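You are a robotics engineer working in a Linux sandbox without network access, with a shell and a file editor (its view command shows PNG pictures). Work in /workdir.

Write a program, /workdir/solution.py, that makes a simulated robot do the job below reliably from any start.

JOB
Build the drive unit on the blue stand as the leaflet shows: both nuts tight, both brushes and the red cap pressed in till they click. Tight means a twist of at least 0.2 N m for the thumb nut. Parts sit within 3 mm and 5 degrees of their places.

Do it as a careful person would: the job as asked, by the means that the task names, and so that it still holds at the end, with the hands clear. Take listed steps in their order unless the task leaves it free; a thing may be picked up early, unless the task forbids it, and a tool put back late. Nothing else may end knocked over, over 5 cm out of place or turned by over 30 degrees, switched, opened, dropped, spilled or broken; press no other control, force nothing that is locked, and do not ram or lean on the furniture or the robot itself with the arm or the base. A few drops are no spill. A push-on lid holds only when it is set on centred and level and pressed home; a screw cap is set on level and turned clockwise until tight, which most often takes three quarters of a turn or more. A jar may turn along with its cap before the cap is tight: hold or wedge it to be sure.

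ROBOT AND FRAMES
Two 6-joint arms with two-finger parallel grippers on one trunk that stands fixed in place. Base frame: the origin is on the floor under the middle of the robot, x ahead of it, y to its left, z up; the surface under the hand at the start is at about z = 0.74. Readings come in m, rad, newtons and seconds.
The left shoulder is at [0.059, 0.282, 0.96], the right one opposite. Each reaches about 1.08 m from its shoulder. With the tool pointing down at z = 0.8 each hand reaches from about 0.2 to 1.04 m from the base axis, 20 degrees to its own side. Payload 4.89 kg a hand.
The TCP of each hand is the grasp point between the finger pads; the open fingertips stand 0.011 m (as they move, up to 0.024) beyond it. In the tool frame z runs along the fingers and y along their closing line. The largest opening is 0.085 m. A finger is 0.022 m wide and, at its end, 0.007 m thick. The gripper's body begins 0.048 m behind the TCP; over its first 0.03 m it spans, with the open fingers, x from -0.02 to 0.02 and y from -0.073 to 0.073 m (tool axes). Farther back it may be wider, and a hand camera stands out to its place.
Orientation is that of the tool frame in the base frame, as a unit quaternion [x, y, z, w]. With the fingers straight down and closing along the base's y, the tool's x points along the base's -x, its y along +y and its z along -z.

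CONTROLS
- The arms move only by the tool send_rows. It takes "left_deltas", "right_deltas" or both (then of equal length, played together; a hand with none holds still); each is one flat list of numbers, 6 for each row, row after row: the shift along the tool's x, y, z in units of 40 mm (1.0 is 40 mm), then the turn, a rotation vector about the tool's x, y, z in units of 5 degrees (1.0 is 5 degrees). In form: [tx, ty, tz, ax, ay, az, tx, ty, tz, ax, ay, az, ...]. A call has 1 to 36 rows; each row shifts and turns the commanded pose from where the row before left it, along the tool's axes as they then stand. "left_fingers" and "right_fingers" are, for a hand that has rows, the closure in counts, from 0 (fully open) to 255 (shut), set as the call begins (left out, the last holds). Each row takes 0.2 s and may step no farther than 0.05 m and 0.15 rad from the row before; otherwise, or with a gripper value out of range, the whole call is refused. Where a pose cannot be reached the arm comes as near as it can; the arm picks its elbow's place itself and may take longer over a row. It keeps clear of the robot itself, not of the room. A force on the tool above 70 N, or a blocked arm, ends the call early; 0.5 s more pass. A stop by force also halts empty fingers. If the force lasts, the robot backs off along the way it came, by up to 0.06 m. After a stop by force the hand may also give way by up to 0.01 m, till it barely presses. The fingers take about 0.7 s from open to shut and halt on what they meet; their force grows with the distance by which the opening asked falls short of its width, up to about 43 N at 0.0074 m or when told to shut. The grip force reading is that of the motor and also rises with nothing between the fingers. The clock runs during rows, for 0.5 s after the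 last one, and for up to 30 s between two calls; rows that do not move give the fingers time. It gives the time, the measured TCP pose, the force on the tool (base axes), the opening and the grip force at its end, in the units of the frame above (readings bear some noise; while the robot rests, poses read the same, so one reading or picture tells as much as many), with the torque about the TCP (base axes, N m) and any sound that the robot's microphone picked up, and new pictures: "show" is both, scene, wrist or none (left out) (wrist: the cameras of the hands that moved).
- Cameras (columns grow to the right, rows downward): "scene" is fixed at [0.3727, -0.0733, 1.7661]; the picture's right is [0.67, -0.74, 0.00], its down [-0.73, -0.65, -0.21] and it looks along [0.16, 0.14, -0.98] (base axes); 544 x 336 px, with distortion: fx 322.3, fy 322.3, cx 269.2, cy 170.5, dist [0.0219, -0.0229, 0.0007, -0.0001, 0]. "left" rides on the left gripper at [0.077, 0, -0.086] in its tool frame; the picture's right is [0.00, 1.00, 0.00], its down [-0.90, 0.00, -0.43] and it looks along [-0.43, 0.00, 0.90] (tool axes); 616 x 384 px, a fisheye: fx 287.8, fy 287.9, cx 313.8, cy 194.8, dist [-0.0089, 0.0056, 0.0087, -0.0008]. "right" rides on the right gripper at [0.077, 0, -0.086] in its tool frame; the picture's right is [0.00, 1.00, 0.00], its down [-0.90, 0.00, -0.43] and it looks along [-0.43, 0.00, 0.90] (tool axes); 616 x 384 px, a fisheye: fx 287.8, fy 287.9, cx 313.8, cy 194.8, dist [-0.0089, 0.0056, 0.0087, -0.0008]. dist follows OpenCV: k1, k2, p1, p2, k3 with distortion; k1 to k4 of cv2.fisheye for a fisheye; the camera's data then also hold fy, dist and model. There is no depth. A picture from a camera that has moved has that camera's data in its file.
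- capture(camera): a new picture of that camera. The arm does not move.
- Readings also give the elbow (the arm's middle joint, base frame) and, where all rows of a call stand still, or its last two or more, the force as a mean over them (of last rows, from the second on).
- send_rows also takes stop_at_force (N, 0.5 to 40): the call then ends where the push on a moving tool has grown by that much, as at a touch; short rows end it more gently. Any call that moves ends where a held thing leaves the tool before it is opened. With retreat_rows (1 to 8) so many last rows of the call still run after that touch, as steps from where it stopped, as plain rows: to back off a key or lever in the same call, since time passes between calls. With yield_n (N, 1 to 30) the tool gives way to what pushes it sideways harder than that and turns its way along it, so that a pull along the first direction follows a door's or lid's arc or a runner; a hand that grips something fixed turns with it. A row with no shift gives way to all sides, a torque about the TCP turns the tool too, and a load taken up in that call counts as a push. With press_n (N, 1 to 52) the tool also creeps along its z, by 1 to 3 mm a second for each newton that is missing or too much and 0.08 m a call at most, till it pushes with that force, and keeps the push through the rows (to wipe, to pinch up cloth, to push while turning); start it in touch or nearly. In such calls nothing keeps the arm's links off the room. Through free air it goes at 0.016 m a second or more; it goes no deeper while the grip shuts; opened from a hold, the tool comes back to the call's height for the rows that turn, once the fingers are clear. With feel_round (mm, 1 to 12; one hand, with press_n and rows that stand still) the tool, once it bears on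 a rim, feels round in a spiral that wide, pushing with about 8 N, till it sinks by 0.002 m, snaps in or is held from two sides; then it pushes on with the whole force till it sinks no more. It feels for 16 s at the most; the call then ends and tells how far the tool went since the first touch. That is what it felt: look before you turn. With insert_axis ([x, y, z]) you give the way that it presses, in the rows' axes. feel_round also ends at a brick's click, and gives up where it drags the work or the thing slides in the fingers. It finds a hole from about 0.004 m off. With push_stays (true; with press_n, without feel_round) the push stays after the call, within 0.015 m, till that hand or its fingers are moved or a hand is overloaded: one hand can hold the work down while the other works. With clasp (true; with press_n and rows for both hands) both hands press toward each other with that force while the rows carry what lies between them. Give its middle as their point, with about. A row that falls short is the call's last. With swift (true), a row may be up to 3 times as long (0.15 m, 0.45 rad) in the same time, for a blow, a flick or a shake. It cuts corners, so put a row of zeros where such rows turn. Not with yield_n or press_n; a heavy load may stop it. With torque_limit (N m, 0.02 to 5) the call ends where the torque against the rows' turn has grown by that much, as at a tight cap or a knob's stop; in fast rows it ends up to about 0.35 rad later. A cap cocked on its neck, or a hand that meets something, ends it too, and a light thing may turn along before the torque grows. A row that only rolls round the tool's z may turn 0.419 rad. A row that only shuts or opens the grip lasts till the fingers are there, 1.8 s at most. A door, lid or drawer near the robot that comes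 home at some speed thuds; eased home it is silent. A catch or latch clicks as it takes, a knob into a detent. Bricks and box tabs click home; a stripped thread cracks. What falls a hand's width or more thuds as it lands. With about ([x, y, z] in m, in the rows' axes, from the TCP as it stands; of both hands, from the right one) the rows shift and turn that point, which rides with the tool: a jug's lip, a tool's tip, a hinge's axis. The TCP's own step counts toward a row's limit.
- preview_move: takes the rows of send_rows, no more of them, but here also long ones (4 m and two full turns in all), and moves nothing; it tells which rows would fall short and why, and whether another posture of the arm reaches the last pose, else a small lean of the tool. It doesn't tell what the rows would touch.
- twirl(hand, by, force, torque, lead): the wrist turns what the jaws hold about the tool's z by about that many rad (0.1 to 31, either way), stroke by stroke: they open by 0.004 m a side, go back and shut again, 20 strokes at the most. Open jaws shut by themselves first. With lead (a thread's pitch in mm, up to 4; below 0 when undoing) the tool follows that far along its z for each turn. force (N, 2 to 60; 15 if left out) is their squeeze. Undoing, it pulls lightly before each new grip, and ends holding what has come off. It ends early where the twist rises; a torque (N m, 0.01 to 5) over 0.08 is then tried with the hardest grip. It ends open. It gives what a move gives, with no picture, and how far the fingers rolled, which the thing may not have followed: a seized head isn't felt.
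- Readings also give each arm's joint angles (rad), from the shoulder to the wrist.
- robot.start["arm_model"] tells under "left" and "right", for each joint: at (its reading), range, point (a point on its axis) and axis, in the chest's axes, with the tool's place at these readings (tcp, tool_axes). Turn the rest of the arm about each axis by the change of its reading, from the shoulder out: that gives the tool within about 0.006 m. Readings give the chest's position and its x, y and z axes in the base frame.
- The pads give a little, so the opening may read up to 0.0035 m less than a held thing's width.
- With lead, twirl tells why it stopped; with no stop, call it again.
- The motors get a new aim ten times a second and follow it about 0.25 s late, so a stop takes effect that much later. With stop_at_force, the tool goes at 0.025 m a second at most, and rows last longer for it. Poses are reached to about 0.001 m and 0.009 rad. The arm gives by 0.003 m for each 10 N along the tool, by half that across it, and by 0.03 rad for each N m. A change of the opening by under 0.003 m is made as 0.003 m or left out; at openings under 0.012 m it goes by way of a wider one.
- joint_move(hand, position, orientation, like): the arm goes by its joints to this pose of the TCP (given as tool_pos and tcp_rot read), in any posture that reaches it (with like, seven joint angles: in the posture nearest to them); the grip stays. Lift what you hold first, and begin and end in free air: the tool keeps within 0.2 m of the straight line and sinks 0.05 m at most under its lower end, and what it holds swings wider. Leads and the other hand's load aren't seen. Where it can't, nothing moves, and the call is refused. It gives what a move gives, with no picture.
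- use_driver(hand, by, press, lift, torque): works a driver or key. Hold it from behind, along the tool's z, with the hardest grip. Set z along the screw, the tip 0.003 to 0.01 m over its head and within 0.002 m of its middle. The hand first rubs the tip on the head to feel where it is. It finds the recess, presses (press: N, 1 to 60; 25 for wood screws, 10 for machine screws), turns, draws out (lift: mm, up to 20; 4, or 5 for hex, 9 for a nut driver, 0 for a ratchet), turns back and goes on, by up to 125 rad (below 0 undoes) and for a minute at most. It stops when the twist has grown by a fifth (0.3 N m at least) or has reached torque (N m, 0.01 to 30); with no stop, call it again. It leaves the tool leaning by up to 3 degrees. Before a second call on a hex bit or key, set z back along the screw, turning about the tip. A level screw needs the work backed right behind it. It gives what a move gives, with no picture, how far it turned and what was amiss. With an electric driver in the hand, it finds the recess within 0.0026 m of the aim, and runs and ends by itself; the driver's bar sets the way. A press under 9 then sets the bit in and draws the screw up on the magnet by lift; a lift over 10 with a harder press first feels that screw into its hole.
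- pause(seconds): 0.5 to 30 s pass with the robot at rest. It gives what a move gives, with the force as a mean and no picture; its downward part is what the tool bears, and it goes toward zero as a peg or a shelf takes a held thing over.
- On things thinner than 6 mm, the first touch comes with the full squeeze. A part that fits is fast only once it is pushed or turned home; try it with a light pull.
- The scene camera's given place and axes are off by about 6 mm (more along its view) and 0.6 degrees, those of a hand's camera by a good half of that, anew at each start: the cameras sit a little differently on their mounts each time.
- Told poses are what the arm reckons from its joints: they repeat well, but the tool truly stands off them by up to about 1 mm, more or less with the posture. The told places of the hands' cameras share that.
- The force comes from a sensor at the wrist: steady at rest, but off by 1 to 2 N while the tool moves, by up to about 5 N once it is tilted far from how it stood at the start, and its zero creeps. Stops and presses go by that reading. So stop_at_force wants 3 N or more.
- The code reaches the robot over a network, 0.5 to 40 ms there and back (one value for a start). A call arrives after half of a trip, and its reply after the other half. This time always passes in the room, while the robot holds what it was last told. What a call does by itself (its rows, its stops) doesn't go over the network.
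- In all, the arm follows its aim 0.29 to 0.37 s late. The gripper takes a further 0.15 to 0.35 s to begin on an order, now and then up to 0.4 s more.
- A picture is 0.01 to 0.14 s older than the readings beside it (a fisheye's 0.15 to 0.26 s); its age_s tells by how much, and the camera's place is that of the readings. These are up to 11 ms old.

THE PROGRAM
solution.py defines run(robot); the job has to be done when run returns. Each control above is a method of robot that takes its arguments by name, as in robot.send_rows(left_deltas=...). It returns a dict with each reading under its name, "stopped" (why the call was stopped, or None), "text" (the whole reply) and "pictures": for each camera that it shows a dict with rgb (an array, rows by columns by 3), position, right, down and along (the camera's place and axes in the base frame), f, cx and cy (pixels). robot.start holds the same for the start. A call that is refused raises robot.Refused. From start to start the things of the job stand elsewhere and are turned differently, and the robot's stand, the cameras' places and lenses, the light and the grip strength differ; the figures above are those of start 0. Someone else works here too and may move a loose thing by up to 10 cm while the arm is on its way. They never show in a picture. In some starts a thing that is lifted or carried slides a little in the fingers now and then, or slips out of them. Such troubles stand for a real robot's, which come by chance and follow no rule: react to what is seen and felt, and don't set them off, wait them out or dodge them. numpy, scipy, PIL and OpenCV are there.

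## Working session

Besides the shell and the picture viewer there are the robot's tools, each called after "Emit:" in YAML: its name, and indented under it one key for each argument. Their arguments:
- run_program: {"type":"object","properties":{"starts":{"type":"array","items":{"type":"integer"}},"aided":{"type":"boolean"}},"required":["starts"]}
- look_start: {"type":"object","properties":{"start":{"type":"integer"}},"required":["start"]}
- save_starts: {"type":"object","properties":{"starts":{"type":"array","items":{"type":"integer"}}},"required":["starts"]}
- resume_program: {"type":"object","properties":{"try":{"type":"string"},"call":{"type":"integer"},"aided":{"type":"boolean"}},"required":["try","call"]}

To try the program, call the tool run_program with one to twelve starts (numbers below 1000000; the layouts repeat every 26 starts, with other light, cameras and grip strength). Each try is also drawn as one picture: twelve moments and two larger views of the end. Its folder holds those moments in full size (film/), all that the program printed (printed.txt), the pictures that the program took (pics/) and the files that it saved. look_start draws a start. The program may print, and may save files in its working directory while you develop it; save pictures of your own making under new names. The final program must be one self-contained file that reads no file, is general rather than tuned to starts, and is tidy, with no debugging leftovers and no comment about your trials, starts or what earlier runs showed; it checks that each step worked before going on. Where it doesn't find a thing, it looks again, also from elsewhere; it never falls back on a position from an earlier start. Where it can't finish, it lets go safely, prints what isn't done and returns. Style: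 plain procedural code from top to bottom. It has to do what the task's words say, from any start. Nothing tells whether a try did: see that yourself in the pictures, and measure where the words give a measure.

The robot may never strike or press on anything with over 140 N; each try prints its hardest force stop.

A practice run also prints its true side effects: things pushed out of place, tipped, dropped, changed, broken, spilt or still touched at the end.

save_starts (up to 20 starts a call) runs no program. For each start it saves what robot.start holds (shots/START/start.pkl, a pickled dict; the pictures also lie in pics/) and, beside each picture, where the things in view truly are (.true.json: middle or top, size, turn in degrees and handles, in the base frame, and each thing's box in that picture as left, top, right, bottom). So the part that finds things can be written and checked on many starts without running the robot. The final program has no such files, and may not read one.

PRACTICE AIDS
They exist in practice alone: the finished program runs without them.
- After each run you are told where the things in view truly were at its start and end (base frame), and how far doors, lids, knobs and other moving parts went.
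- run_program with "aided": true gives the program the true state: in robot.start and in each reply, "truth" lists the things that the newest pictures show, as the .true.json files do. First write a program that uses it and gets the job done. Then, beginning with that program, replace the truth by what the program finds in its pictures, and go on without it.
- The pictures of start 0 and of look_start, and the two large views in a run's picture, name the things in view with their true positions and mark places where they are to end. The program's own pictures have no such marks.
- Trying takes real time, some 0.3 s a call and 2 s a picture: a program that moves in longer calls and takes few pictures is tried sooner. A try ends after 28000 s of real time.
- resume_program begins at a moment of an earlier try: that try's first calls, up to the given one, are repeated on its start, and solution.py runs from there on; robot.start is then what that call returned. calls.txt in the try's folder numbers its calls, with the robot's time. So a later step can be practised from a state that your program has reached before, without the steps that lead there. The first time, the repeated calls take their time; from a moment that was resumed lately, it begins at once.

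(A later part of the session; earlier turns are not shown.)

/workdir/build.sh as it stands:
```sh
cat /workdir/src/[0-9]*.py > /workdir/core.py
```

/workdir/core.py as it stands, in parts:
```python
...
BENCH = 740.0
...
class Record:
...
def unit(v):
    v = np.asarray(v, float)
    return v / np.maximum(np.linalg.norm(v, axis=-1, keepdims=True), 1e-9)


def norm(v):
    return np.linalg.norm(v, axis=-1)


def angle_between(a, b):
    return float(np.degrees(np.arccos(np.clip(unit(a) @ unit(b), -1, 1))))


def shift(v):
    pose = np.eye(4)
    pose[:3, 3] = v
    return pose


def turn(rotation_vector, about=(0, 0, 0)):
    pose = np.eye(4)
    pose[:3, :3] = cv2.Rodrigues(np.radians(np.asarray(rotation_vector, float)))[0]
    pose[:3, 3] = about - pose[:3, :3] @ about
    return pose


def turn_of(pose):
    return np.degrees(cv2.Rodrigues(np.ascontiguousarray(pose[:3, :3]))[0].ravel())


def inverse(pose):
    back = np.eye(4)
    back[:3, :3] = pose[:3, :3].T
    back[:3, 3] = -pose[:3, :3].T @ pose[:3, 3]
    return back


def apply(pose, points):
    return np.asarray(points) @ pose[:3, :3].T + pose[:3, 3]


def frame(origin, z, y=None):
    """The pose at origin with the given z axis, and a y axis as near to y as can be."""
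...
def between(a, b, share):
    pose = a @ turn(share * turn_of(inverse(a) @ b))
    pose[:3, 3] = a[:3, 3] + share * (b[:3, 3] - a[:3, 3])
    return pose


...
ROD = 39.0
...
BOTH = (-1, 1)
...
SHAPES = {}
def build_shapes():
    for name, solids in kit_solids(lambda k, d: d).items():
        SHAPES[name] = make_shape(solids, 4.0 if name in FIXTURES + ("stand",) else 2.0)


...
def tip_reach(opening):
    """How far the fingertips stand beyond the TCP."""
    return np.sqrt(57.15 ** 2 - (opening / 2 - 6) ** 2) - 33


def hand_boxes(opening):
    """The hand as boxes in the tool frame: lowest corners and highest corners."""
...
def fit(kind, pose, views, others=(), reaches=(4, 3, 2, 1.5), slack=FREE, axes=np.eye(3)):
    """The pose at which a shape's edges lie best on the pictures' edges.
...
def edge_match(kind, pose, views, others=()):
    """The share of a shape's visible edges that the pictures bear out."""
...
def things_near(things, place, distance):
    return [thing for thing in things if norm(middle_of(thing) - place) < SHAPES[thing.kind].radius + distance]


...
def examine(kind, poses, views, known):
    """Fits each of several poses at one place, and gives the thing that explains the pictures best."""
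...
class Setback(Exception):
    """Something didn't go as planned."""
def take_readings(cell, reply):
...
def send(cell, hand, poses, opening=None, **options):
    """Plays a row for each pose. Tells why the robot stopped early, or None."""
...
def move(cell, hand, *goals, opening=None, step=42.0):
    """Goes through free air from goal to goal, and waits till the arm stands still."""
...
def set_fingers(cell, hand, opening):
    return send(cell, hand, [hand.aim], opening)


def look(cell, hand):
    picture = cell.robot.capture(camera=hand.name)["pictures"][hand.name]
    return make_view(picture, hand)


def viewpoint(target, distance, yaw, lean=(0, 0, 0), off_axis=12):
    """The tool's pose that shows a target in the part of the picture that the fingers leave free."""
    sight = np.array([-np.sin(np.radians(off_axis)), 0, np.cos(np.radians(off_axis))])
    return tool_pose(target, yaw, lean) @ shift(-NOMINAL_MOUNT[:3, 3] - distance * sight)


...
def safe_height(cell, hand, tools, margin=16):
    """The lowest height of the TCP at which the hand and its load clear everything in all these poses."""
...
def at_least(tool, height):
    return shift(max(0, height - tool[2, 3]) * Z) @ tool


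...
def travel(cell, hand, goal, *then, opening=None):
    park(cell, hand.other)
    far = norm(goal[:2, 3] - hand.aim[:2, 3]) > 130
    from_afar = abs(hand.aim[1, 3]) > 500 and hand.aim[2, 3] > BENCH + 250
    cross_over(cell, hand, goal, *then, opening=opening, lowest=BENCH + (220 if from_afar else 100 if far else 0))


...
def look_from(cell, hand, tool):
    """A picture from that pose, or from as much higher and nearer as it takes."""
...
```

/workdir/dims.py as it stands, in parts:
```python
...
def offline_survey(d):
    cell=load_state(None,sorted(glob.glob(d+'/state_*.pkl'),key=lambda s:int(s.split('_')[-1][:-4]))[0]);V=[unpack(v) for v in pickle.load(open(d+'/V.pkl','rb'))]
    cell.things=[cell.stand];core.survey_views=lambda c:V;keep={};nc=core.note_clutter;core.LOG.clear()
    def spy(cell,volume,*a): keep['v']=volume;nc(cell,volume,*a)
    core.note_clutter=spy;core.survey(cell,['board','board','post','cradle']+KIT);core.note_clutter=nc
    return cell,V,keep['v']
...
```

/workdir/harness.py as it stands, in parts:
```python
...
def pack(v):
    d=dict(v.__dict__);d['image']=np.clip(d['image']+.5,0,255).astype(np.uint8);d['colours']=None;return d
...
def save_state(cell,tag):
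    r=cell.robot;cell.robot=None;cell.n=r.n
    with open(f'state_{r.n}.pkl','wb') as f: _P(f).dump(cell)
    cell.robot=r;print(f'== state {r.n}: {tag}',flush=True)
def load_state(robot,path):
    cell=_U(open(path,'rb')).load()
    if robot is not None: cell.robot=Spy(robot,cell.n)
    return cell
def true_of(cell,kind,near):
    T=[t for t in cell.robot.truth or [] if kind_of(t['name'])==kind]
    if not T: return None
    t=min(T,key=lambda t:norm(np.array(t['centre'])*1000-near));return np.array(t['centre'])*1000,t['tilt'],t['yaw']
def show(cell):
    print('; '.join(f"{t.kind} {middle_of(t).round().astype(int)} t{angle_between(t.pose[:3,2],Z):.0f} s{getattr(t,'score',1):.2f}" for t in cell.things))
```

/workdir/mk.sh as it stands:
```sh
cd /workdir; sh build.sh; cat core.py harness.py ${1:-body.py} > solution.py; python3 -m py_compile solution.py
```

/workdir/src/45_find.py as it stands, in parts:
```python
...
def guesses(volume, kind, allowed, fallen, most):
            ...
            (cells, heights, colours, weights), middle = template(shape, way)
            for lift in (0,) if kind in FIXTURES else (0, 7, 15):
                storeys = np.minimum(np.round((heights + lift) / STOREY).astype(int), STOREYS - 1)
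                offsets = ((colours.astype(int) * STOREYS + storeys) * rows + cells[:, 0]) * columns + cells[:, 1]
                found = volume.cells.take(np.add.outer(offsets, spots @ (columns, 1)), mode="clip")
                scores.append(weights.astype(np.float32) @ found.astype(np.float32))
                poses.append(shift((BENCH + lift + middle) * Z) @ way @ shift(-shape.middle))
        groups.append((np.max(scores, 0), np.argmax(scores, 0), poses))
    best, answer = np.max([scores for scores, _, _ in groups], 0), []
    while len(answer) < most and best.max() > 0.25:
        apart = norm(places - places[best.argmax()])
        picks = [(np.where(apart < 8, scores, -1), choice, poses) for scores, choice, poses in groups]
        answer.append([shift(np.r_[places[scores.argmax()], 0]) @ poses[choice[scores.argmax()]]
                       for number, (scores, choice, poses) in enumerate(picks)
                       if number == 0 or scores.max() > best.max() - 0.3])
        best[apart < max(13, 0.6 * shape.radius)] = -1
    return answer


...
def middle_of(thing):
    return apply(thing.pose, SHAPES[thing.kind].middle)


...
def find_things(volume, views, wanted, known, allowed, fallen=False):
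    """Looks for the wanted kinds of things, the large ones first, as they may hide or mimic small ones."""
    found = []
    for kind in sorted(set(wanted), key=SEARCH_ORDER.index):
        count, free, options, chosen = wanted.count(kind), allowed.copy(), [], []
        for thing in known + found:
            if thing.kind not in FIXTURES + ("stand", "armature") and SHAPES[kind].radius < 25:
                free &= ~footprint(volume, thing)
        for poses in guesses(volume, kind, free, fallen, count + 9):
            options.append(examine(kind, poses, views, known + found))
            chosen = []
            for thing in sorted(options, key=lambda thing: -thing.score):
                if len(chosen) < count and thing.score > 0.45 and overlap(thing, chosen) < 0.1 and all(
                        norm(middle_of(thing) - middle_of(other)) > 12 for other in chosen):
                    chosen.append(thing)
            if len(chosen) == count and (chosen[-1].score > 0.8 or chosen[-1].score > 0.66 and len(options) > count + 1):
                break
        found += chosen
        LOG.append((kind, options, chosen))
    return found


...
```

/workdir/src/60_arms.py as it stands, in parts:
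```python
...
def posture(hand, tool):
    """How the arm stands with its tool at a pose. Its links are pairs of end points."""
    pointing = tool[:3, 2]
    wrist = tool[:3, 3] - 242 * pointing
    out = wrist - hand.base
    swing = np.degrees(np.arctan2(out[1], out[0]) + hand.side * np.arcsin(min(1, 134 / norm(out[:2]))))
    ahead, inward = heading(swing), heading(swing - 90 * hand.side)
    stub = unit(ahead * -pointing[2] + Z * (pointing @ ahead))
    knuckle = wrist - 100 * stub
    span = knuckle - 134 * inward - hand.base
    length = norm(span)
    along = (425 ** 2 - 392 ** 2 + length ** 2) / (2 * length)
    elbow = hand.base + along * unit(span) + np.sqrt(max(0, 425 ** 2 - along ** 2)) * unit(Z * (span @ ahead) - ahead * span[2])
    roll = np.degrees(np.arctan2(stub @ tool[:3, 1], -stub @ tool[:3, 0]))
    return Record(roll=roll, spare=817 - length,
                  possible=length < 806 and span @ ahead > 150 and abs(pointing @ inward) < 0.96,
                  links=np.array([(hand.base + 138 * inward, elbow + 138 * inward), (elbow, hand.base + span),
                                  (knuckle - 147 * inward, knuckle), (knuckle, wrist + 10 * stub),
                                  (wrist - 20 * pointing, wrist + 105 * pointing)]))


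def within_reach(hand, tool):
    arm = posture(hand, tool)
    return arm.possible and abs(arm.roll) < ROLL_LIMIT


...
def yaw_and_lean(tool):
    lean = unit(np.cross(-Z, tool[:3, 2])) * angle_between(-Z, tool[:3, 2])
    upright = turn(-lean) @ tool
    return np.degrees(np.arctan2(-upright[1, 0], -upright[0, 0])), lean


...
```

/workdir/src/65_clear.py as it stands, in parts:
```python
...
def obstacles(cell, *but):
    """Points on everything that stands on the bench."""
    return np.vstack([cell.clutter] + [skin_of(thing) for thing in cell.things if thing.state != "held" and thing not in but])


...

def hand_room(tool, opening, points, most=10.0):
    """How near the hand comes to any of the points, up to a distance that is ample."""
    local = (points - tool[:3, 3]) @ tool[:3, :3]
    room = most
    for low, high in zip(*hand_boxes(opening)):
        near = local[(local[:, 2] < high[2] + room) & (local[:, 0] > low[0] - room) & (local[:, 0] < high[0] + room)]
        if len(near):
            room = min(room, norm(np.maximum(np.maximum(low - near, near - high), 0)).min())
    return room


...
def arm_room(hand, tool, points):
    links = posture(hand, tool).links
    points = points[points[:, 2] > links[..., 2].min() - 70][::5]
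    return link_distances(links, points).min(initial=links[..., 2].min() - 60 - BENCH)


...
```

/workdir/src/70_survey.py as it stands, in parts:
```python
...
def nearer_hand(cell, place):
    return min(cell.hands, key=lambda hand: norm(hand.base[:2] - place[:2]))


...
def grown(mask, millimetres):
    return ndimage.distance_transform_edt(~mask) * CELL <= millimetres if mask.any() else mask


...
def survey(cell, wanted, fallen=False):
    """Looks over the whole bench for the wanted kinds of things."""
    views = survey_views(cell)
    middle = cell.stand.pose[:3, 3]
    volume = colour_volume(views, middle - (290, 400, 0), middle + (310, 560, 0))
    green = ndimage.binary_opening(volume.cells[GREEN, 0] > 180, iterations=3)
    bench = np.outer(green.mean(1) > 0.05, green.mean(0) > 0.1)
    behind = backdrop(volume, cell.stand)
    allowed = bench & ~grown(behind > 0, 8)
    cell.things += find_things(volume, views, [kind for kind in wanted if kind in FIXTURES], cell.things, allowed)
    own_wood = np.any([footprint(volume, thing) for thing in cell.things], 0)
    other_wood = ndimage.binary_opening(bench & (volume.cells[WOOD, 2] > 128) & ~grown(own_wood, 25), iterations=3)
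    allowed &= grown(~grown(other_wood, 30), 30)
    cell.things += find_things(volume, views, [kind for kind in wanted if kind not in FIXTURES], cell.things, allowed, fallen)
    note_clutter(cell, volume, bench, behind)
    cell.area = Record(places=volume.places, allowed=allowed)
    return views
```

View /workdir/view/l0.png

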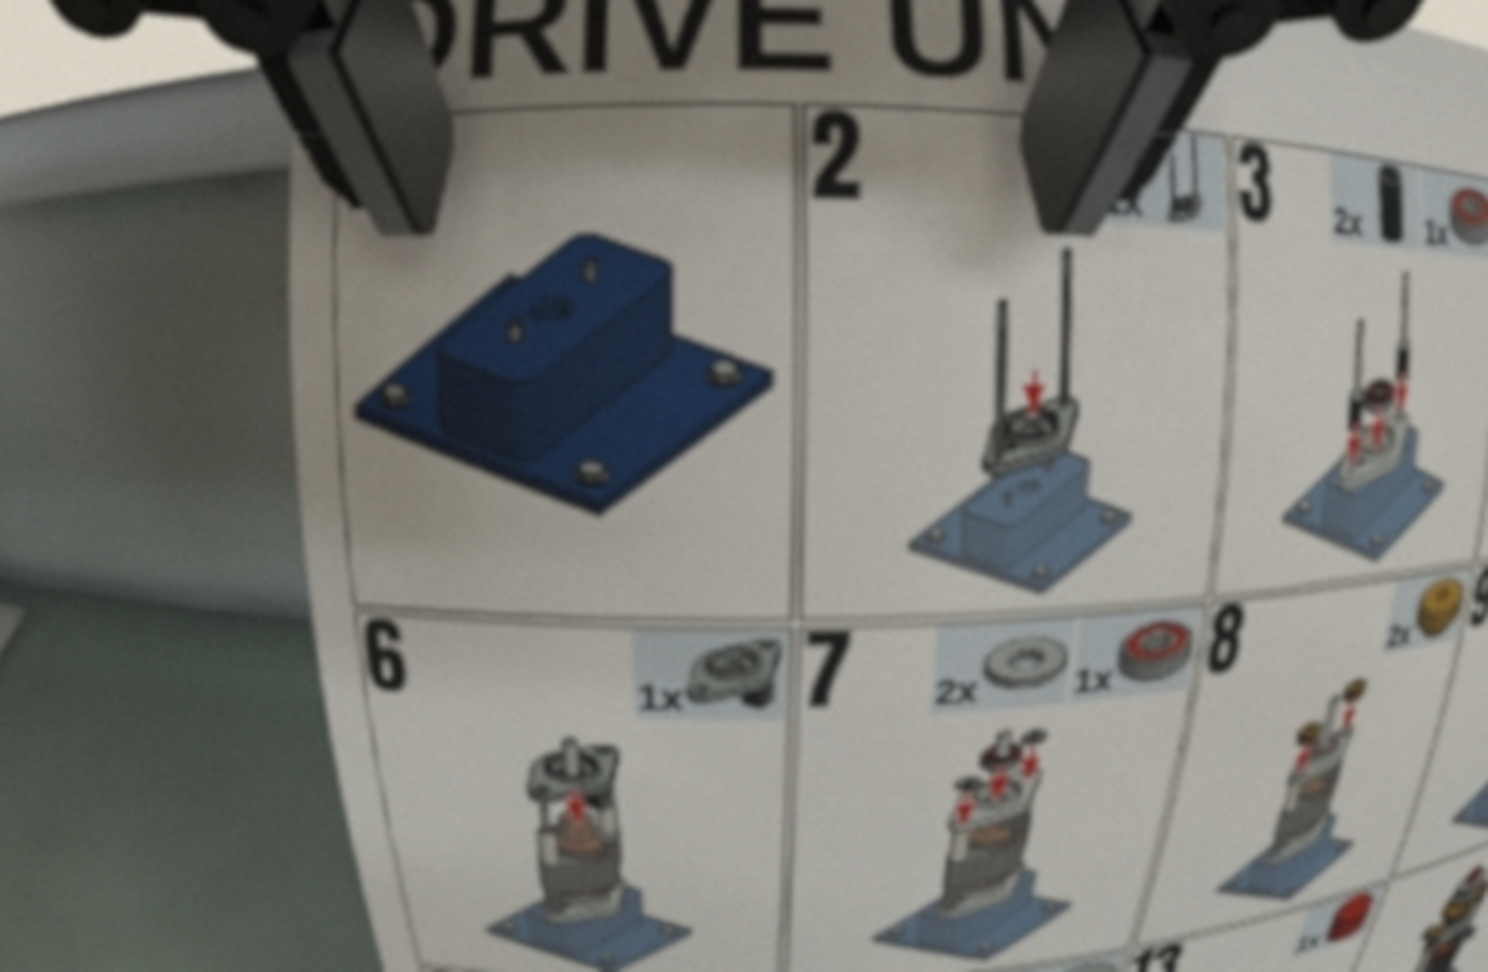

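```bash
cd /workdir
python3 - <<'E'
import re
p='/workdir/src/45_find.py';s=open(p).read()
s=s.replace("best, answer = np.max([scores for scores, _, _ in groups], 0), []","best, answer = np.max([scores - 0.12 * (number > 0) for number, (scores, _, _) in enumerate(groups)], 0), []")
s=s.replace("and best.max() > 0.25:","and best.max() > 0.2:").replace("scores.max() > best.max() - 0.3]","scores.max() > best.max() - 0.25]")
s=s.replace("count + 9","count + 14").replace("thing.score > 0.45","thing.score > 0.5")
open(p,'w').write(s)
p='/workdir/src/70_survey.py';s=open(p).read()
s=s.replace("grown(behind > 0, 8)","grown(behind > 0, 12)")
open(p,'w').write(s)
E
cat > src/75_grasp.py <<'E'
# ---------------------------------------------------------------- choosing a grip

# Where the pads hold each kind: the width there, and from which level of the part to which.
BANDS = {"shield": (5.7, 92, 126), "short sleeve": (12.7, 0, 27), "long sleeve": (12.9, 0, 35), "bearing": (30, 0, 9),
         "field": (56, 8, 38), "armature": (23.6, 108, 128.5), "bracket": (56, 18, 25.2), "washer": (18, 0, 2.4),
         "nut": (25, 6, 14.6), "brush": (13.7, 18.6, 35.4), "collar": (17.8, 0, 14.8), "fan": (56, 0, 12),
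         "pulley": (40, 0, 18), "cap": (17, 0, 11.1)}
FLANGED = ("shield", "field", "bracket")
EITHER_WAY_UP = ("short sleeve", "long sleeve", "bearing", "field", "washer", "collar", "pulley")
GAP = 10
MARGIN_COSTS = {1: 6.0, 2: 3.0, 3: 1.5, 5: 0.5, 9: 0.0}


def grips(kind):
    """Poses of a part in the tool's frame in which the pads can hold it, the best first."""
    width, low, high = BANDS[kind]
    tip, options = tip_reach(width), []
    spins = (0, -13, 13, -25, 25) if kind in ("field", "bracket") else (0, 180) if kind == "shield" else (0,)
    for pitch, depth, spin in itertools.product(range(-165, 181, 15), (3, 6, 10), spins):
        if pitch % 180 == 0 and depth != 3 or kind in FLANGED and depth == 6:
            continue
        for level in np.linspace(low - 1, high + 2, int(np.clip((high - low) / 1.2, 4, 9))):
            pose = (shift((tip - depth) * Z) @ turn((180 - pitch) * Y) @ turn(spin * Z)
                    @ shift((0, -ROD * (kind == "shield"), -level)))
            band = apply(pose, np.linspace((0, ROD * (kind == "shield"), low), (0, ROD * (kind == "shield"), high), 40))
            contact = (high - low) * np.mean((np.abs(band[:, 0]) < 10) & (band[:, 2] < tip - 0.7) & (band[:, 2] > tip - 34))
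            if contact >= min(3.0, 0.99 * (high - low)):
                options.append(Record(pose=pose, pitch=pitch, cost=min(high - low, 20) / contact + abs(spin) % 180 / 30))
    return sorted(options, key=lambda grip: grip.cost)


def alike(kind, pose, turned_over=False):
    """The poses in which a part looks the same as in the given one."""
    if kind not in FLANGED + ("fan",):
        pose = frame(pose[:3, 3], pose[:3, 2], np.cross(Z, pose[:3, 2]) if abs(pose[2, 2]) < 0.995 else None)
    poses = [pose @ turn(spin * Z) for spin in range(0, 360, 180 if kind in FLANGED + ("brush",) else 30 if kind == "fan" else 10)]
    if turned_over and kind in EITHER_WAY_UP:
        poses += [pose @ turn(180 * Y, SHAPES[kind].middle) for pose in poses]
    return poses


def relief(points, middle):
    """Height maps of the surroundings of a place, grown sideways by each of the margins."""
    corner = middle[:2] - 300
    points = points[np.all(np.abs(points[:, :2] - middle[:2]) < 299, 1)]
    heights = np.full((600, 600), BENCH, np.float32)
    np.maximum.at(heights, tuple(np.round(points[:, :2] - corner).astype(int).T), points[:, 2])
    maps = [cv2.dilate(heights, cv2.getStructuringElement(cv2.MORPH_ELLIPSE, (2 * margin + 1,) * 2)) for margin in MARGIN_COSTS]
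    return Record(corner=corner, points=points, maps=np.stack(maps, -1).reshape(-1, len(maps)))


def lifts_needed(ground, body, tool):
    """For each margin, how far the hand must stay above a pose to clear the ground."""
    points = apply(tool, body)
    cells = np.clip(points[:, :2] - ground.corner + 0.5, 0, 599).astype(int) @ (600, 1)
    return np.maximum(0, np.max(ground.maps[cells].T - points[:, 2], 1) + 1.2)


def best_station(hands, tools, ground, body, most_lean, most_lift):
    """For each hand, the best of several poses for the tool at one place."""
    options, best = [], {}
    for tool in tools:
        lean = angle_between(tool[:3, 2], -Z)
        if lean <= most_lean:
            for lift, cost in zip(lifts_needed(ground, body, tool), MARGIN_COSTS.values()):
                if lift <= most_lift:
                    facing = 0.15 * (1 + tool[0, 0])
                    options.append(Record(tool=tool, lift=lift, cost=cost + lean / 30 + 4 * abs(tool[2, 1]) + lift / 15 + facing))
    for hand in hands:
        for option in sorted(options, key=lambda option: option.cost):
            tool = shift(option.lift * Z) @ option.tool
            if hand.name in best and option.cost >= best[hand.name].cost:
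                break
            if within_reach(hand, tool) and within_reach(hand, shift(50 * Z) @ tool) and arm_room(hand, tool, ground.points) > 4:
                cost = option.cost + strain(hand, tool)
                if hand.name not in best or cost < best[hand.name].cost:
                    best[hand.name] = Record(tool=option.tool, lift=option.lift, cost=cost)
    return best


def strain(hand, tool):
    arm = posture(hand, tool)
    return max(0, 40 - arm.spare) / 25 + max(0, abs(arm.roll) - 130) / 40 + 8 * max(0, arm.askew - 0.8)


def plan_move(cell, thing, targets, most_lean=80, most_drop=0, hands=None):
    """The hand, the grip and the two poses of the tool that best bring a thing to one of the target poses."""
    width, others = BANDS[thing.kind][0], obstacles(cell, thing)
    here, there = relief(others, middle_of(thing)), relief(others, targets[0][:3, 3])
    body, sources, best = swept_hand(width, width + GAP), alike(thing.kind, thing.pose, True), None
    for grip in grips(thing.kind):
        back = inverse(grip.pose)
        pick_lean, place_lean = (np.degrees(np.arccos(min(1, max(-pose[2, :3] @ back[:3, 2] for pose in poses))))
                                 for poses in (sources, targets))
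        if (pick_lean > 56 or place_lean > most_lean or best and grip.cost + (pick_lean + place_lean) / 30 >= best.cost
                or hand_room(np.eye(4), width + 3, apply(grip.pose, SHAPES[thing.kind].skin)) < 1.2):
            continue
        picks = best_station(hands or cell.hands, [pose @ back for pose in sources], here, body, 56, 0)
        able = [hand for hand in cell.hands if hand.name in picks]
        places = best_station(able, [pose @ back for pose in targets], there, body, most_lean, most_drop) if able else {}
        for hand in able:
            if hand.name in places:
                pick, place = picks[hand.name], places[hand.name]
                cost = grip.cost + pick.cost + place.cost + 0.3 * (hand is not nearer_hand(cell, middle_of(thing)))
                if best is None or cost < best.cost:
                    best = Record(hand=hand, grip=grip.pose, pitch=grip.pitch, pick=pick.tool, target=place.tool @ grip.pose,
                                  drop=place.lift, cost=cost, costs=(grip.cost, pick.cost, place.cost))
    return best


E
python3 - <<'E'
p='/workdir/src/65_clear.py';s=open(p).read()
s=s.replace('''def hand_room(''','''def swept_hand(narrow, wide):
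    """Points on the outside of the hand as it goes from one opening to another; its body is given some air."""
    blocks = []
    for low, high in zip(*(pick(a, b) for pick, a, b in zip((np.minimum, np.maximum), hand_boxes(narrow), hand_boxes(wide)))):
        spacing = 4 if high[2] > 0 else 7
        high = high + (0, 0, 0 if high[2] > 0 else 3)
        points = np.array(list(itertools.product(*[np.linspace(a, b, 2 + int((b - a) / spacing)) for a, b in zip(low, high)])))
        blocks.append(points[np.any(np.isclose(points, high), 1) | np.any(np.isclose(points, low)[:, :2], 1)])
    return np.vstack(blocks)


def hand_room(''')
open(p,'w').write(s)
p='/workdir/src/60_arms.py';s=open(p).read()
s=s.replace("return Record(roll=roll, spare=817 - length,","return Record(roll=roll, spare=817 - length, askew=abs(pointing @ inward),")
open(p,'w').write(s)
E
cat > src/78_seats.py <<'E'
# ---------------------------------------------------------------- where the parts belong

def seats_on(stand):
    """The leaflet's steps, each a list of seats.

    A part goes in against its seat's z axis. Its entry is how far before the seat it meets what it goes onto,
    and its drop how far it may be left to slide by itself.
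    """
    def seat(kind, level, entry, drop=0, rod=0):
        return Record(kind=kind, pose=stand.pose @ shift((0, ROD * rod, 40 + level)), entry=entry - level, drop=drop, filled=False)

    def pair(kind, level, drop=0):
        return [seat(kind, level, 126, drop, rod) for rod in BOTH]

    brushes = [Record(kind="brush", pose=stand.pose @ shift((10.4 * side, 0, 130.3)) @ turn(90 * side * Y), entry=18.6, drop=0,
                      filled=False) for side in BOTH]
    return [[seat("shield", 0, 6)],
            [seat("bearing", 8, 14, 3), *pair("short sleeve", 8, 40)],
            [seat("field", 27, 118)],
            [seat("armature", -33, 17), *pair("long sleeve", 65)],
            [seat("bracket", 82, 153)],
            [seat("bearing", 107, 171, 4), *pair("washer", 107, 6)],
            pair("nut", 109.4),
            brushes,
            [seat("collar", 116, 171, 12)],
            [seat("fan", 131, 171)],
            [seat("pulley", 143, 171)],
            [seat("cap", 161, 171)]]


E
cat > t10.py <<'E'
from dims import *
import sys
build_shapes();cell,V,vol=offline_survey('runs/012_start20');show(cell)
cell.robot=Record(n=78);os.chdir('/tmp');save_state(cell,'x');os.system('cp /tmp/state_78.pkl /workdir/s20_78.pkl')
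E
python3 t10.py
cat > t11.py <<'E'
from dims import *
build_shapes();cell=load_state(None,'s20_78.pkl')
for step in seats_on(cell.stand):
  for seat in step:
    th=[t for t in cell.things if t.kind==seat.kind and t.state=='loose'][0];t=time.time()
    p=plan_move(cell,th,alike(seat.kind,seat.pose),1 if seat.kind=='nut' else 80,seat.drop)
    if p: print(seat.kind,p.hand.name,'pitch',p.pitch,'grip',p.grip[:3,3],'pick',round(yaw_and_lean(p.pick)[0]),yaw_and_lean(p.pick)[1][:2].round(),'place',round(yaw_and_lean(p.target@inverse(p.grip))[0]),yaw_and_lean(p.target@inverse(p.grip))[1][:2].round(),'drop %.1f'%p.drop,np.array(p.costs),'%.1fs'%(time.time()-t))
    else: print(seat.kind,None,'%.1fs'%(time.time()-t))
    th.pose=seat.pose;th.state='fixed'
E
python3 t11.py
```

```text
stand [615   0 763] t0 s1.00; board [535 200 744] t0 s0.94; board [ 544 -211  744] t0 s0.91; post [ 704 -263  770] t0 s0.92; cradle [ 711 -135  754] t0 s0.80; armature [ 703 -194  759] t91 s0.72; field [719 300 763] t0 s0.70; shield [653 159 803] t0 s0.79; bracket [744 -87 757] t15 s0.73; fan [716  15 746] t0 s0.83; pulley [421 -84 749] t0 s0.81; bearing [ 579 -189  759] t0 s0.80; bearing [ 587 -136  760] t0 s0.75; brush [ 524 -138  756] t90 s0.77; brush [ 514 -211  756] t90 s0.75; cap [442 -29 747] t0 s0.87; nut [420 263 747] t0 s0.91; nut [779  87 747] t0 s0.85; collar [406 123 747] t0 s0.90; washer [507 227 758] t0 s0.95; washer [507 281 758] t0 s0.94; long sleeve [548 338 757] t0 s0.83; long sleeve [638 247 758] t0 s0.82; short sleeve [456  81 753] t0 s0.85; short sleeve [535 -70 754] t0 s0.82
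== state 78: x
shield left pitch 0 grip [ -0.   -39.   116.69] pick -3 [ 0. -0.] place -90 [0. 0.] drop 0.0 [0.62 0.   0.15] 0.1s
bearing right pitch 0 grip [-0.    0.   25.44] pick 30 [0. 0.] place -40 [0. 0.] drop 2.3 [1.43 0.02 0.69] 1.4s
short sleeve left pitch 30 grip [-7.    0.   30.27] pick 0 [ 0. 30.] place -60 [26. 15.] drop 0.0 [1.06 1.02 2.59] 2.3s
short sleeve right pitch -30 grip [ 7.    0.   30.27] pick 0 [  0. -30.] place -50 [-23. -19.] drop 0.0 [1.06 1.02 2.57] 2.2s
field None 0.5s
armature right pitch -45 grip [ 88.12   0.   108.98] pick -2 [13. 45.] place 90 [45.  0.] drop 0.0 [2.79 3.14 2.15] 0.6s
long sleeve left pitch 0 grip [-0.   0.  34.4] pick 0 [ 0. -0.] place 20 [0. 0.] drop 0.0 [0.85 0.   1.51] 1.0s
long sleeve left pitch 0 grip [-0.   0.  34.4] pick 0 [-0. -0.] place 20 [0. 0.] drop 0.0 [0.85 0.   1.51] 1.0s
bracket None 0.3s
bearing right pitch 0 grip [-0.    0.   27.44] pick 0 [0. 0.] place -20 [0. 0.] drop 3.7 [2.11 0.   1.76] 1.8s
washer left pitch 0 grip [-0.    0.   21.87] pick 0 [-0.  0.] place 0 [0. 0.] drop 3.3 [1.   0.5  0.72] 0.7s
washer left pitch 0 grip [-0.    0.   21.87] pick 0 [ 0. -0.] place 0 [0. 0.] drop 3.3 [1.   0.5  0.72] 0.7s
nut left pitch 0 grip [-0.    0.   25.78] pick 0 [0. 0.] place 0 [0. 0.] drop 0.0 [1. 0. 0.] 0.2s
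nut left pitch 0 grip [-0.    0.   25.78] pick 0 [0. 0.] place 0 [0. 0.] drop 0.0 [1. 0. 0.] 0.2s
brush right pitch -90 grip [34.92  0.   21.14] pick 82 [ 0. -0.] place -90 [0. 0.] drop 0.0 [1.6  0.13 0.65] 0.3s
brush right pitch 90 grip [-37.4    0.    21.14] pick 82 [-0.  0.] place -90 [0. 0.] drop 0.0 [2.11 0.13 0.65] 0.4s
collar left pitch 0 grip [-0.    0.   26.75] pick 0 [0. 0.] place 0 [0. 0.] drop 0.0 [1.29 0.   1.5 ] 1.3s
fan left pitch 15 grip [-2.65  0.   23.65] pick -48 [11. 10.] place 0 [-0. 15.] drop 0.0 [1.67 0.55 0.51] 0.6s
pulley right pitch 0 grip [-0.    0.   23.66] pick 0 [-0.  0.] place 0 [0. 0.] drop 0.0 [1.14 0.   0.  ] 0.9s
cap right pitch 0 grip [-0.    0.   25.38] pick 0 [-0. -0.] place 0 [0. 0.] drop 0.0 [1.21 0.   1.5 ] 1.4s
```

```bash
cd /workdir && python3 - <<'E'
p='/workdir/src/75_grasp.py';s=open(p).read()
s=s.replace('spins = (0, -13, 13, -25, 25) if','spins = (90, 77, 103, 65, 115) if').replace("abs(spin) % 180 / 30","abs(spin - spins[0]) % 180 / 30")
open(p,'w').write(s)
E
cat > src/80_pick.py <<'E'
# ---------------------------------------------------------------- picking up

def straight(start, goal, step):
    count = int(norm(goal[:3, 3] - start[:3, 3]) / step + norm(turn_of(inverse(start) @ goal)) / 4) + 1
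    return [between(start, goal, share) for share in np.linspace(0, 1, count + 1)[1:]]


def corrected(hand, goal):
    """The aim that takes the hand to a goal, given how far it now stands from its aim."""
    return goal @ inverse(hand.pose) @ hand.aim


def feel_to(cell, hand, goal, step, force):
    """Goes straight to a goal unless it touches something on the way. Tells whether it did."""
    return send(cell, hand, straight(hand.aim, goal, step) + [goal], stop_at_force=force)


def neighbours(cell, thing, distance=120):
    return [other for other in things_near(cell.things, middle_of(thing), distance)
            if other is not thing and other.state != "held" and other.kind != "board"]


def centred(kind, grip):
    """A grip as it is once the pads have closed on the part and squared it."""
    axis = grip[:3, 2]
    middle = apply(grip, (0, ROD * (kind == "shield"), 0))
    middle = middle + axis * (axis @ (20 * Z - middle))
    square = unit(np.cross(axis, axis * (1, 0, 1))) * angle_between(axis, axis * (1, 0, 1))
    return shift(-middle[1] * Y) @ turn(square, middle) @ grip


def grasp(cell, thing, plan):
    hand, width = plan.hand, BANDS[thing.kind][0]
    if feel_to(cell, hand, plan.pick, 5, 6):
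        raise Setback(f"the fingers met something on their way to the {thing.kind}")
    set_fingers(cell, hand, 0)
    if abs(hand.opening + 1.5 - width) > 3.5:
        raise Setback(f"the fingers missed the {thing.kind}")
    hand.held, thing.state = thing, "held"
    hand.grip = centred(thing.kind, inverse(hand.pose) @ plan.pick @ plan.grip)


E
cat > body.py <<'E'
def rep(cell,hand,tag):
    r=cell.reply;snd=[l for l in r['text'].split('\n') if not l.split(':')[0].startswith(('left_','right_','chest','clock'))]
    print(f"  {tag}: p{hand.pose[:3,3]} aim-{hand.aim[:3,3]-hand.pose[:3,3]} F{hand.force} T{hand.torque} o{hand.opening:.1f} {snd}",flush=True)
VV=[]
def simple(cell,seat):
    kind=seat.kind;th=[t for t in cell.things if t.kind==kind and t.state=='loose'][0];w=BANDS[kind][0]
    args=(alike(kind,seat.pose),1 if kind=='nut' else 80,seat.drop)
    p=plan_move(cell,th,*args);hand=p.hand;print(kind,hand.name,p.pitch,p.costs)
    yaw=yaw_and_lean(p.pick)[0]
    V=[look_from(cell,hand,viewpoint(middle_of(th),190,yaw))]
    travel(cell,hand,p.pick@shift(-28*Z),opening=85);V.append(look(cell,hand));near=neighbours(cell,th)
    new=examine(kind,[th.pose],V,[t for t in cell.things if t is not th]);print('  moved',middle_of(new)-middle_of(th),round(new.score,2),true_of(cell,kind,middle_of(th)));th.pose=new.pose
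    VV.append((kind,'hover',pack(V[-1]),th.pose))
    p=plan_move(cell,th,*args,hands=[hand]);move(cell,hand,p.pick@shift(-28*Z),opening=w+GAP)
    grasp(cell,th,p);rep(cell,hand,'grasp')
    move(cell,hand,shift(25*Z)@hand.aim,step=10);rep(cell,hand,'lifted')
    at=lambda d:p.target@shift(d*Z)@inverse(hand.grip)
    travel(cell,hand,at(seat.entry+8));v=look(cell,hand)
    pose=fit(kind,v.tool@hand.grip,[v],slack=(3,.5,1,.7,5,3),axes=v.tool[:3,:3]);g=inverse(v.tool)@pose
    m=SHAPES[kind].middle;print('  inhand',apply(g,m)-apply(hand.grip,m),turn_of(g@inverse(hand.grip)),round(edge_match(kind,pose,[v]),2));hand.grip=g
    VV.append((kind,'held',pack(v),pose))
    move(cell,hand,at(seat.entry+3),step=5);print('  off',(inverse(p.target)@hand.pose@hand.grip)[:3,3])
    s=feel_to(cell,hand,at(max(seat.entry-7,p.drop+1)),1.5,4);rep(cell,hand,'entry');print('  off',(inverse(p.target)@hand.pose@hand.grip)[:3,3])
    if s:
        send(cell,hand,[hand.aim]*3,press_n=8,feel_round=4,insert_axis=list(-p.target[:3,2]@hand.aim[:3,:3]));rep(cell,hand,'feel');print('  off',(inverse(p.target)@hand.pose@hand.grip)[:3,3])
    d=(inverse(p.target)@hand.pose@hand.grip)[2,3];ax=p.target[:3,2]
    if d>p.drop+6: s=feel_to(cell,hand,shift(-(d-p.drop-4)*ax)@hand.aim,5,10);rep(cell,hand,'slide');print('  off',(inverse(p.target)@hand.pose@hand.grip)[:3,3])
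    d=(inverse(p.target)@hand.pose@hand.grip)[2,3]
    s=feel_to(cell,hand,shift(-(d-p.drop+(4 if p.drop==0 else 0))*ax)@hand.aim,1.2,6);rep(cell,hand,'seat');print('  off',(inverse(p.target)@hand.pose@hand.grip)[:3,3])
    set_fingers(cell,hand,w+GAP);rep(cell,hand,'open');hand.held=None;th.state='fixed';th.pose=seat.pose
    v=look_from(cell,hand,shift(30*Z)@hand.aim) if 0 else None
    move(cell,hand,at_least(shift(20*Z)@hand.aim,safe_height(cell,hand,[hand.aim])));v=look(cell,hand)
    pose=fit(kind,seat.pose,[v],neighbours(cell,th),slack=(1,1,4,1,1,2));print('  after',pose[:3,3]-seat.pose[:3,3],true_of(cell,kind,middle_of(th)),middle_of(th));VV.append((kind,'after',pack(v),pose))
    pickle.dump(VV,open('VV.pkl','wb'));take_readings(cell,cell.robot.pause(seconds=.5));save_state(cell,kind)
def run(robot):
    build_shapes();cell=load_state(robot,'/workdir/s20_78.pkl')
    for step in seats_on(cell.stand)[:3]:
        for seat in step: simple(cell,seat)
E
sh mk.sh; python3 t11.py | grep -E "field|bracket"
```

```text
field left pitch 0 grip [-0.    0.   23.75] pick 39 [-0. -0.] place 0 [0. 0.] drop 0.0 [0.68 0.03 0.  ] 0.2s
bracket right pitch -30 grip [10.54  0.   35.  ] pick 83 [15. -1.] place 0 [  0. -30.] drop 0.0 [1.08 0.67 1.02] 0.3s
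```

Emit:
resume_program:
  try: "012_start20"
  call: 78
  aided: true

```text
start 20: the program crashed; ended at 324 s after 85 calls; force stops 0; side effects: none; picture: runs/013_start20/film.png
truly, at the start (base frame, m): end shield middle [0.653, 0.159, 0.803], turned -3.0 degrees; field stack middle [0.719, 0.3, 0.763], turned -50.0 degrees; motor armature middle [0.703, -0.194, 0.76], turned 84.0 degrees; brush bracket middle [0.743, -0.087, 0.757], turned 173.0 degrees; ball bearing middle [0.587, -0.136, 0.759], turned -98.0 degrees; short sleeve middle [0.535, -0.07, 0.753], turned -72.0 degrees; long sleeve middle [0.547, 0.338, 0.757], turned 141.0 degrees; thick washer middle [0.507, 0.281, 0.758], turned -90.0 degrees; ball bearing middle [0.579, -0.19, 0.759], turned -98.0 degrees; short sleeve middle [0.456, 0.081, 0.753], turned 70.0 degrees; long sleeve middle [0.637, 0.247, 0.757], turned 122.0 degrees; thick washer middle [0.507, 0.227, 0.758], turned -90.0 degrees; shaft collar middle [0.406, 0.123, 0.747], turned 47.0 degrees; cooling fan middle [0.716, 0.015, 0.746], turned 131.0 degrees; belt pulley middle [0.421, -0.084, 0.749], turned -159.0 degrees; thumb nut middle [0.42, 0.263, 0.747], turned 86.0 degrees
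truly, at the end (base frame, m): end shield middle [0.615, 0.0, 0.843], turned -91.0 degrees; field stack middle [0.753, 0.265, 0.768], turned -133.0 degrees; motor armature middle [0.703, -0.194, 0.76], turned 84.0 degrees; brush bracket middle [0.743, -0.087, 0.757], turned 173.0 degrees; ball bearing middle [0.587, -0.136, 0.759], turned -98.0 degrees; short sleeve middle [0.576, 0.001, 0.801], turned -123.0 degrees; long sleeve middle [0.547, 0.338, 0.757], turned 141.0 degrees; thick washer middle [0.507, 0.281, 0.758], turned -90.0 degrees; ball bearing middle [0.615, 0.0, 0.792], turned -166.0 degrees; short sleeve middle [0.654, 0.0, 0.801], turned 10.0 degrees; long sleeve middle [0.637, 0.247, 0.757], turned 122.0 degrees; thick washer middle [0.507, 0.227, 0.758], turned -90.0 degrees; shaft collar middle [0.406, 0.123, 0.747], turned 47.0 degrees; cooling fan middle [0.716, 0.015, 0.746], turned 131.0 degrees; belt pulley middle [0.421, -0.084, 0.749], turned -159.0 degrees; thumb nut middle [0.42, 0.263, 0.747], turned 86.0 degrees
l's z of: [1.396, -4.538]"]
  off [0.48 0.62 3.3 ]
  seat: p[570.81   7.4  818.4 ] aim-[0. 0. 0.] F[-0.7 -0.5  0.6] T[ 0.07 -0.1   0.06] o12.7 ["right joints allow a turn about the tool's z of: [1.396, -4.538]", "stopped in row 8 (right hand): the force on the tool changed by as much as was asked; the commanded pose now lies on the row's line, as far along as the tool got"]
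  off [0.26 0.67 0.6 ]
  open: p[570.81   7.4  818.3 ] aim-[0.  0.  0.1] F[-1.  -0.9  0.1] T[ 0.1  -0.11  0.07] o22.8 ["right joints allow a turn about the tool's z of: [1.396, -4.538]"]
  after [ 0.58  0.43 -0.93] (array([576.,   1., 801.]), 0, -123.0) [576.38   0.11 801.5 ]
== state 153: short sleeve
field left 0 (np.float64(0.6837606837606838), np.float64(0.034216716501877804), np.float64(0.00020176246264116282))
  moved [-0.39  0.5   0.  ] 0.67 (array([719., 300., 763.]), 0, -50.0)
  grasp: p[719.69 301.4  764.1 ] aim-[-0.71 -0.57 -0.35] F[-0.2  0.1  4. ] T[ 0.19  0.12 -0.02] o55.9 ["left joints allow a turn about the tool's z of: [3.665, -2.269]"]
  lifted: p[719.09 301.3  788.6 ] aim-[-0.08 -0.33  0.1 ] F[-0.4  0.1 -5.2] T[-0.03 -0.06  0.  ] o55.9 ["left joints allow a turn about the tool's z of: [3.665, -2.269]"]
Traceback (most recent call last):
  File "solution.py", line 1386, in run
    for seat in step: simple(cell,seat)
                      ~~~~~~^^^^^^^^^^^
  File "solution.py", line 1366, in simple
    travel(cell,hand,at(seat.entry+8));v=look(cell,hand)
    ~~~~~~^^^^^^^^^^^^^^^^^^^^^^^^^^^^
  File "solution.py", line 1014, in travel
    cross_over(cell, hand, goal, *then, opening=opening, lowest=BENCH + (220 if from_afar else 100 if far else 0))
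    ~~~~~~~~~~^^^^^^^^^^^^^^^^^^^^^^^^^^^^^^^^^^^^^^^^^^^^^^^^^^^^^^^^^^^^^^^^^^^^^^^^^^^^^^^^^^^^^^^^^^^^^^^^^^^^
  File "solution.py", line 1001, in cross_over
    move(cell, hand, at_least(hand.aim, height), at_least(goal, height), goal, *then, opening=opening)
    ~~~~^^^^^^^^^^^^^^^^^^^^^^^^^^^^^^^^^^^^^^^^^^^^^^^^^^^^^^^^^^^^^^^^^^^^^^^^^^^^^^^^^^^^^^^^^^^^^^
  File "solution.py", line 900, in move
    raise Setback(f"the {hand.name} arm was stopped: {stopped}")
<run_path>.Setback: the left arm was stopped: stopped in row 5 (left hand): the held thing left the tool; the commanded pose is now the measured one
```

```bash
cd /workdir && sed -e 's/"[a-z]* joints allow[^"]*",\? \?//' -e 's/the force on the tool changed by as much as was asked; the commanded pose now lies on the row.s line, as far along as the tool got/FORCE/' runs/013_start20/printed.txt | cut -c1-260 | head -70
```

```text
shield left 0 (np.float64(0.6191950464396285), np.float64(0.0002119762280352037), np.float64(0.15005678366729772))
  moved [0.12 0.15 0.  ] 0.83 (array([653., 159., 803.]), 0, -3.0)
  grasp: p[654.59 198.2  856.4 ] aim-[0.5  0.14 0.29] F[ 0.  -0.4  0.8] T[0.08 0.01 0.  ] o5.5 []
  lifted: p[654.59 198.5  881.6 ] aim-[ 0.35 -0.11  0.06] F[ 0.1 -0.2 -2.1] T[0.09 0.04 0.  ] o5.5 []
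  inhand [2.17 0.48 0.47] [-0.54 -1.2  -3.82] 0.63
  off [-0.55 -0.41  9.02]
  entry: p[653.99  -5.1  902.5 ] aim-[0. 0. 0.] F[0.8 0.8 0.2] T[-0.01 -0.06  0.01] o5.5 ["stopped in row 5 (left hand): FORCE"]
  off [ 0.15 -0.41  6.12]
  feel: p[653.69   0.3  901.2 ] aim-[0. 0. 0.] F[ 1.3 -1.7  6.1] T[ 0.1  -0.16  0.  ] o5.5 ['the left tool went since the first touch: [-0.001, 0.0052, -0.0014]']
  off [-4.34  0.11  4.51]
  seat: p[653.39   0.1  901.3 ] aim-[0. 0. 0.] F[ 1.7 -1.6  0.9] T[ 0.09 -0.12 -0.01] o5.5 ["stopped in row 5 (left hand): FORCE"]
  off [-3.81 -0.21  4.61]
  open: p[652.09   0.7  900.8 ] aim-[ 1.3 -0.6  0.5] F[-0.1 -0.3  0.7] T[0.06 0.   0.  ] o16.1 []
  after [-0.25  0.01 -0.53] (array([615.,   0., 843.]), 0, -90.0) [615.38   0.18 843.  ]
== state 97: shield
bearing right 0 (np.float64(1.4285714285714286), np.float64(0.02009713319670861), np.float64(0.6886384139072889))
  moved [-0.02  0.32 -0.  ] 0.82 (array([ 579., -190.,  759.]), 0, -98.0)
  grasp: p[ 579.41 -189.2   780.8 ] aim-[ 0.05  0.14 -0.36] F[0.  0.1 0.9] T[-0.03 -0.02 -0.02] o29.5 []
  lifted: p[ 579.61 -189.3   805.1 ] aim-[-0.11  0.17  0.24] F[ 0.3 -0.6 -1.2] T[ 0.08  0.03 -0.02] o29.5 []
  inhand [-0.05  0.56 -0.02] [0.04 0.23 0.06] 0.74
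  off [0.33 0.81 9.42]
  entry: p[615.41  -0.5  817.6 ] aim-[-0.59  0.41 -0.52] F[-0.4 -1.3  2.6] T[-0.03  0.06 -0.03] o29.5 []
  off [0.65 0.09 3.82]
  seat: p[615.41  -0.5  817.6 ] aim-[-0.59  0.41 -2.04] F[-0.3 -1.   5.6] T[-0.07  0.12 -0.03] o29.5 []
  off [0.65 0.09 3.82]
  open: p[615.41  -0.5  817.6 ] aim-[-0.59  0.41 -2.04] F[ 0.2 -0.5  1.4] T[ 0.06  0.02 -0.04] o40.3 []
  after [ 0.19 -0.2  -0.55] (array([615.,   0., 792.]), 0, -165.0) [615.38   0.19 792.5 ]
== state 115: bearing
short sleeve left 30 (np.float64(1.0582010582010584), np.float64(1.0200967410943842), np.float64(2.585291762412748))
  moved [0.48 0.24 0.  ] 0.74 (array([456.,  81., 753.]), 0, 70.0)
  grasp: p[464.69  82.3  769.4 ] aim-[ 0.99 -0.56  0.32] F[0.  0.1 1.2] T[ 0.   -0.03  0.04] o12.7 []
  lifted: p[464.89  82.4  794.5 ] aim-[ 0.56 -0.47  0.15] F[ 0.4 -0.1  0.2] T[0.03 0.1  0.02] o12.7 []
  inhand [ 0.38  0.26 -0.05] [ 0.05 -0.43  0.53] 0.71
  off [ -0.69  -0.16 120.93]
  entry: p[658.39  -6.7  928.4 ] aim-[ 0.01 -0.55 -0.3 ] F[-0.1 -0.9  0.5] T[ 0.06 -0.03 -0.04] o12.7 []
  off [ -0.58   0.24 111.33]
  slide: p[658.89  -6.7  820.8 ] aim-[-0.49 -0.54 -0.04] F[ 0.2 -1.   0.3] T[ 0.06  0.02 -0.02] o12.7 []
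  off [-0.19  0.82  3.7 ]
  seat: p[658.59  -7.1  817.3 ] aim-[0. 0. 0.] F[-0.1 -0.9  1.5] T[ 0.03  0.03 -0.01] o12.7 ["stopped in row 8 (left hand): FORCE"]
  off [0.   0.36 0.2 ]
  open: p[658.59  -7.1  817.3 ] aim-[0. 0. 0.] F[ 0.3 -0.9  0.2] T[ 0.05  0.04 -0.01] o22.8 []
  after [ 0.15  0.24 -0.24] (array([654.,   0., 801.]), 0, 11.0) [654.38   0.26 801.5 ]
== state 134: short sleeve
short sleeve right -30 (np.float64(1.0582010582010584), np.float64(1.0200969360961176), np.float64(2.5665105359364313))
  moved [ 0.32  0.41 -0.  ] 0.83 (array([535., -70., 753.]), 0, -72.0)
  grasp: p[525.51 -70.   769.7 ] aim-[0.5  0.16 0.02] F[-1.2 -0.2 -0.7] T[-0.01 -0.2  -0.01] o12.7 []
  lifted: p[525.61 -70.   795.3 ] aim-[ 0.28  0.11 -0.41] F[-1.6 -0.8 -1.9] T[ 0.06 -0.35  0.01] o12.7 []
  inhand [-0.3   0.18  0.01] [ 0.04 -1.33 -0.37] 0.71
  off [ -0.05  -0.64 121.7 ]
  entry: p[569.91   7.6  928.5 ] aim-[ 0.22 -0.38  0.28] F[-0.6 -1.2  0. ] T[ 0.14 -0.06  0.07] o12.7 []
  off [ -0.47   0.1  110.7 ]
  slide: p[570.91   7.2  821.1 ] aim-[-0.79  0.02  0.98] F[-0.7 -0.2 -0.2] T[ 0.01 -0.12  0.04] o12.7 []
  off [0.48 0.62 3.3 ]
  seat: p[570.81   7.4  818.4 ] aim-[0. 0. 0.] F[-0.7 -0.5  0.6] T[ 0.07 -0.1   0.06] o12.7 ["stopped in row 8 (right hand): FORCE"]
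  off [0.26 0.67 0.6 ]
  open: p[570.81   7.4  818.3 ] aim-[0.  0.  0.1] F[-1.  -0.9  0.1] T[ 0.1  -0.11  0.07] o22.8 []
  after [ 0.58  0.43 -0.93] (array([576.,   1., 801.]), 0, -123.0) [576.38   0.11 801.5 ]
== state 153: short sleeve
field left 0 (np.float64(0.6837606837606838), np.float64(0.034216716501877804), np.float64(0.00020176246264116282))
  moved [-0.39  0.5   0.  ] 0.67 (array([719., 300., 763.]), 0, -50.0)
  grasp: p[719.69 301.4  764.1 ] aim-[-0.71 -0.57 -0.35] F[-0.2  0.1  4. ] T[ 0.19  0.12 -0.02] o55.9 []
  lifted: p[719.09 301.3  788.6 ] aim-[-0.08 -0.33  0.1 ] F[-0.4  0.1 -5.2] T[-0.03 -0.06  0.  ] o55.9 []
Traceback (most recent call last):
  File "solution.py", line 1386, in run
    for seat in step: simple(cell,seat)
                      ~~~~~~^^^^^^^^^^^
```

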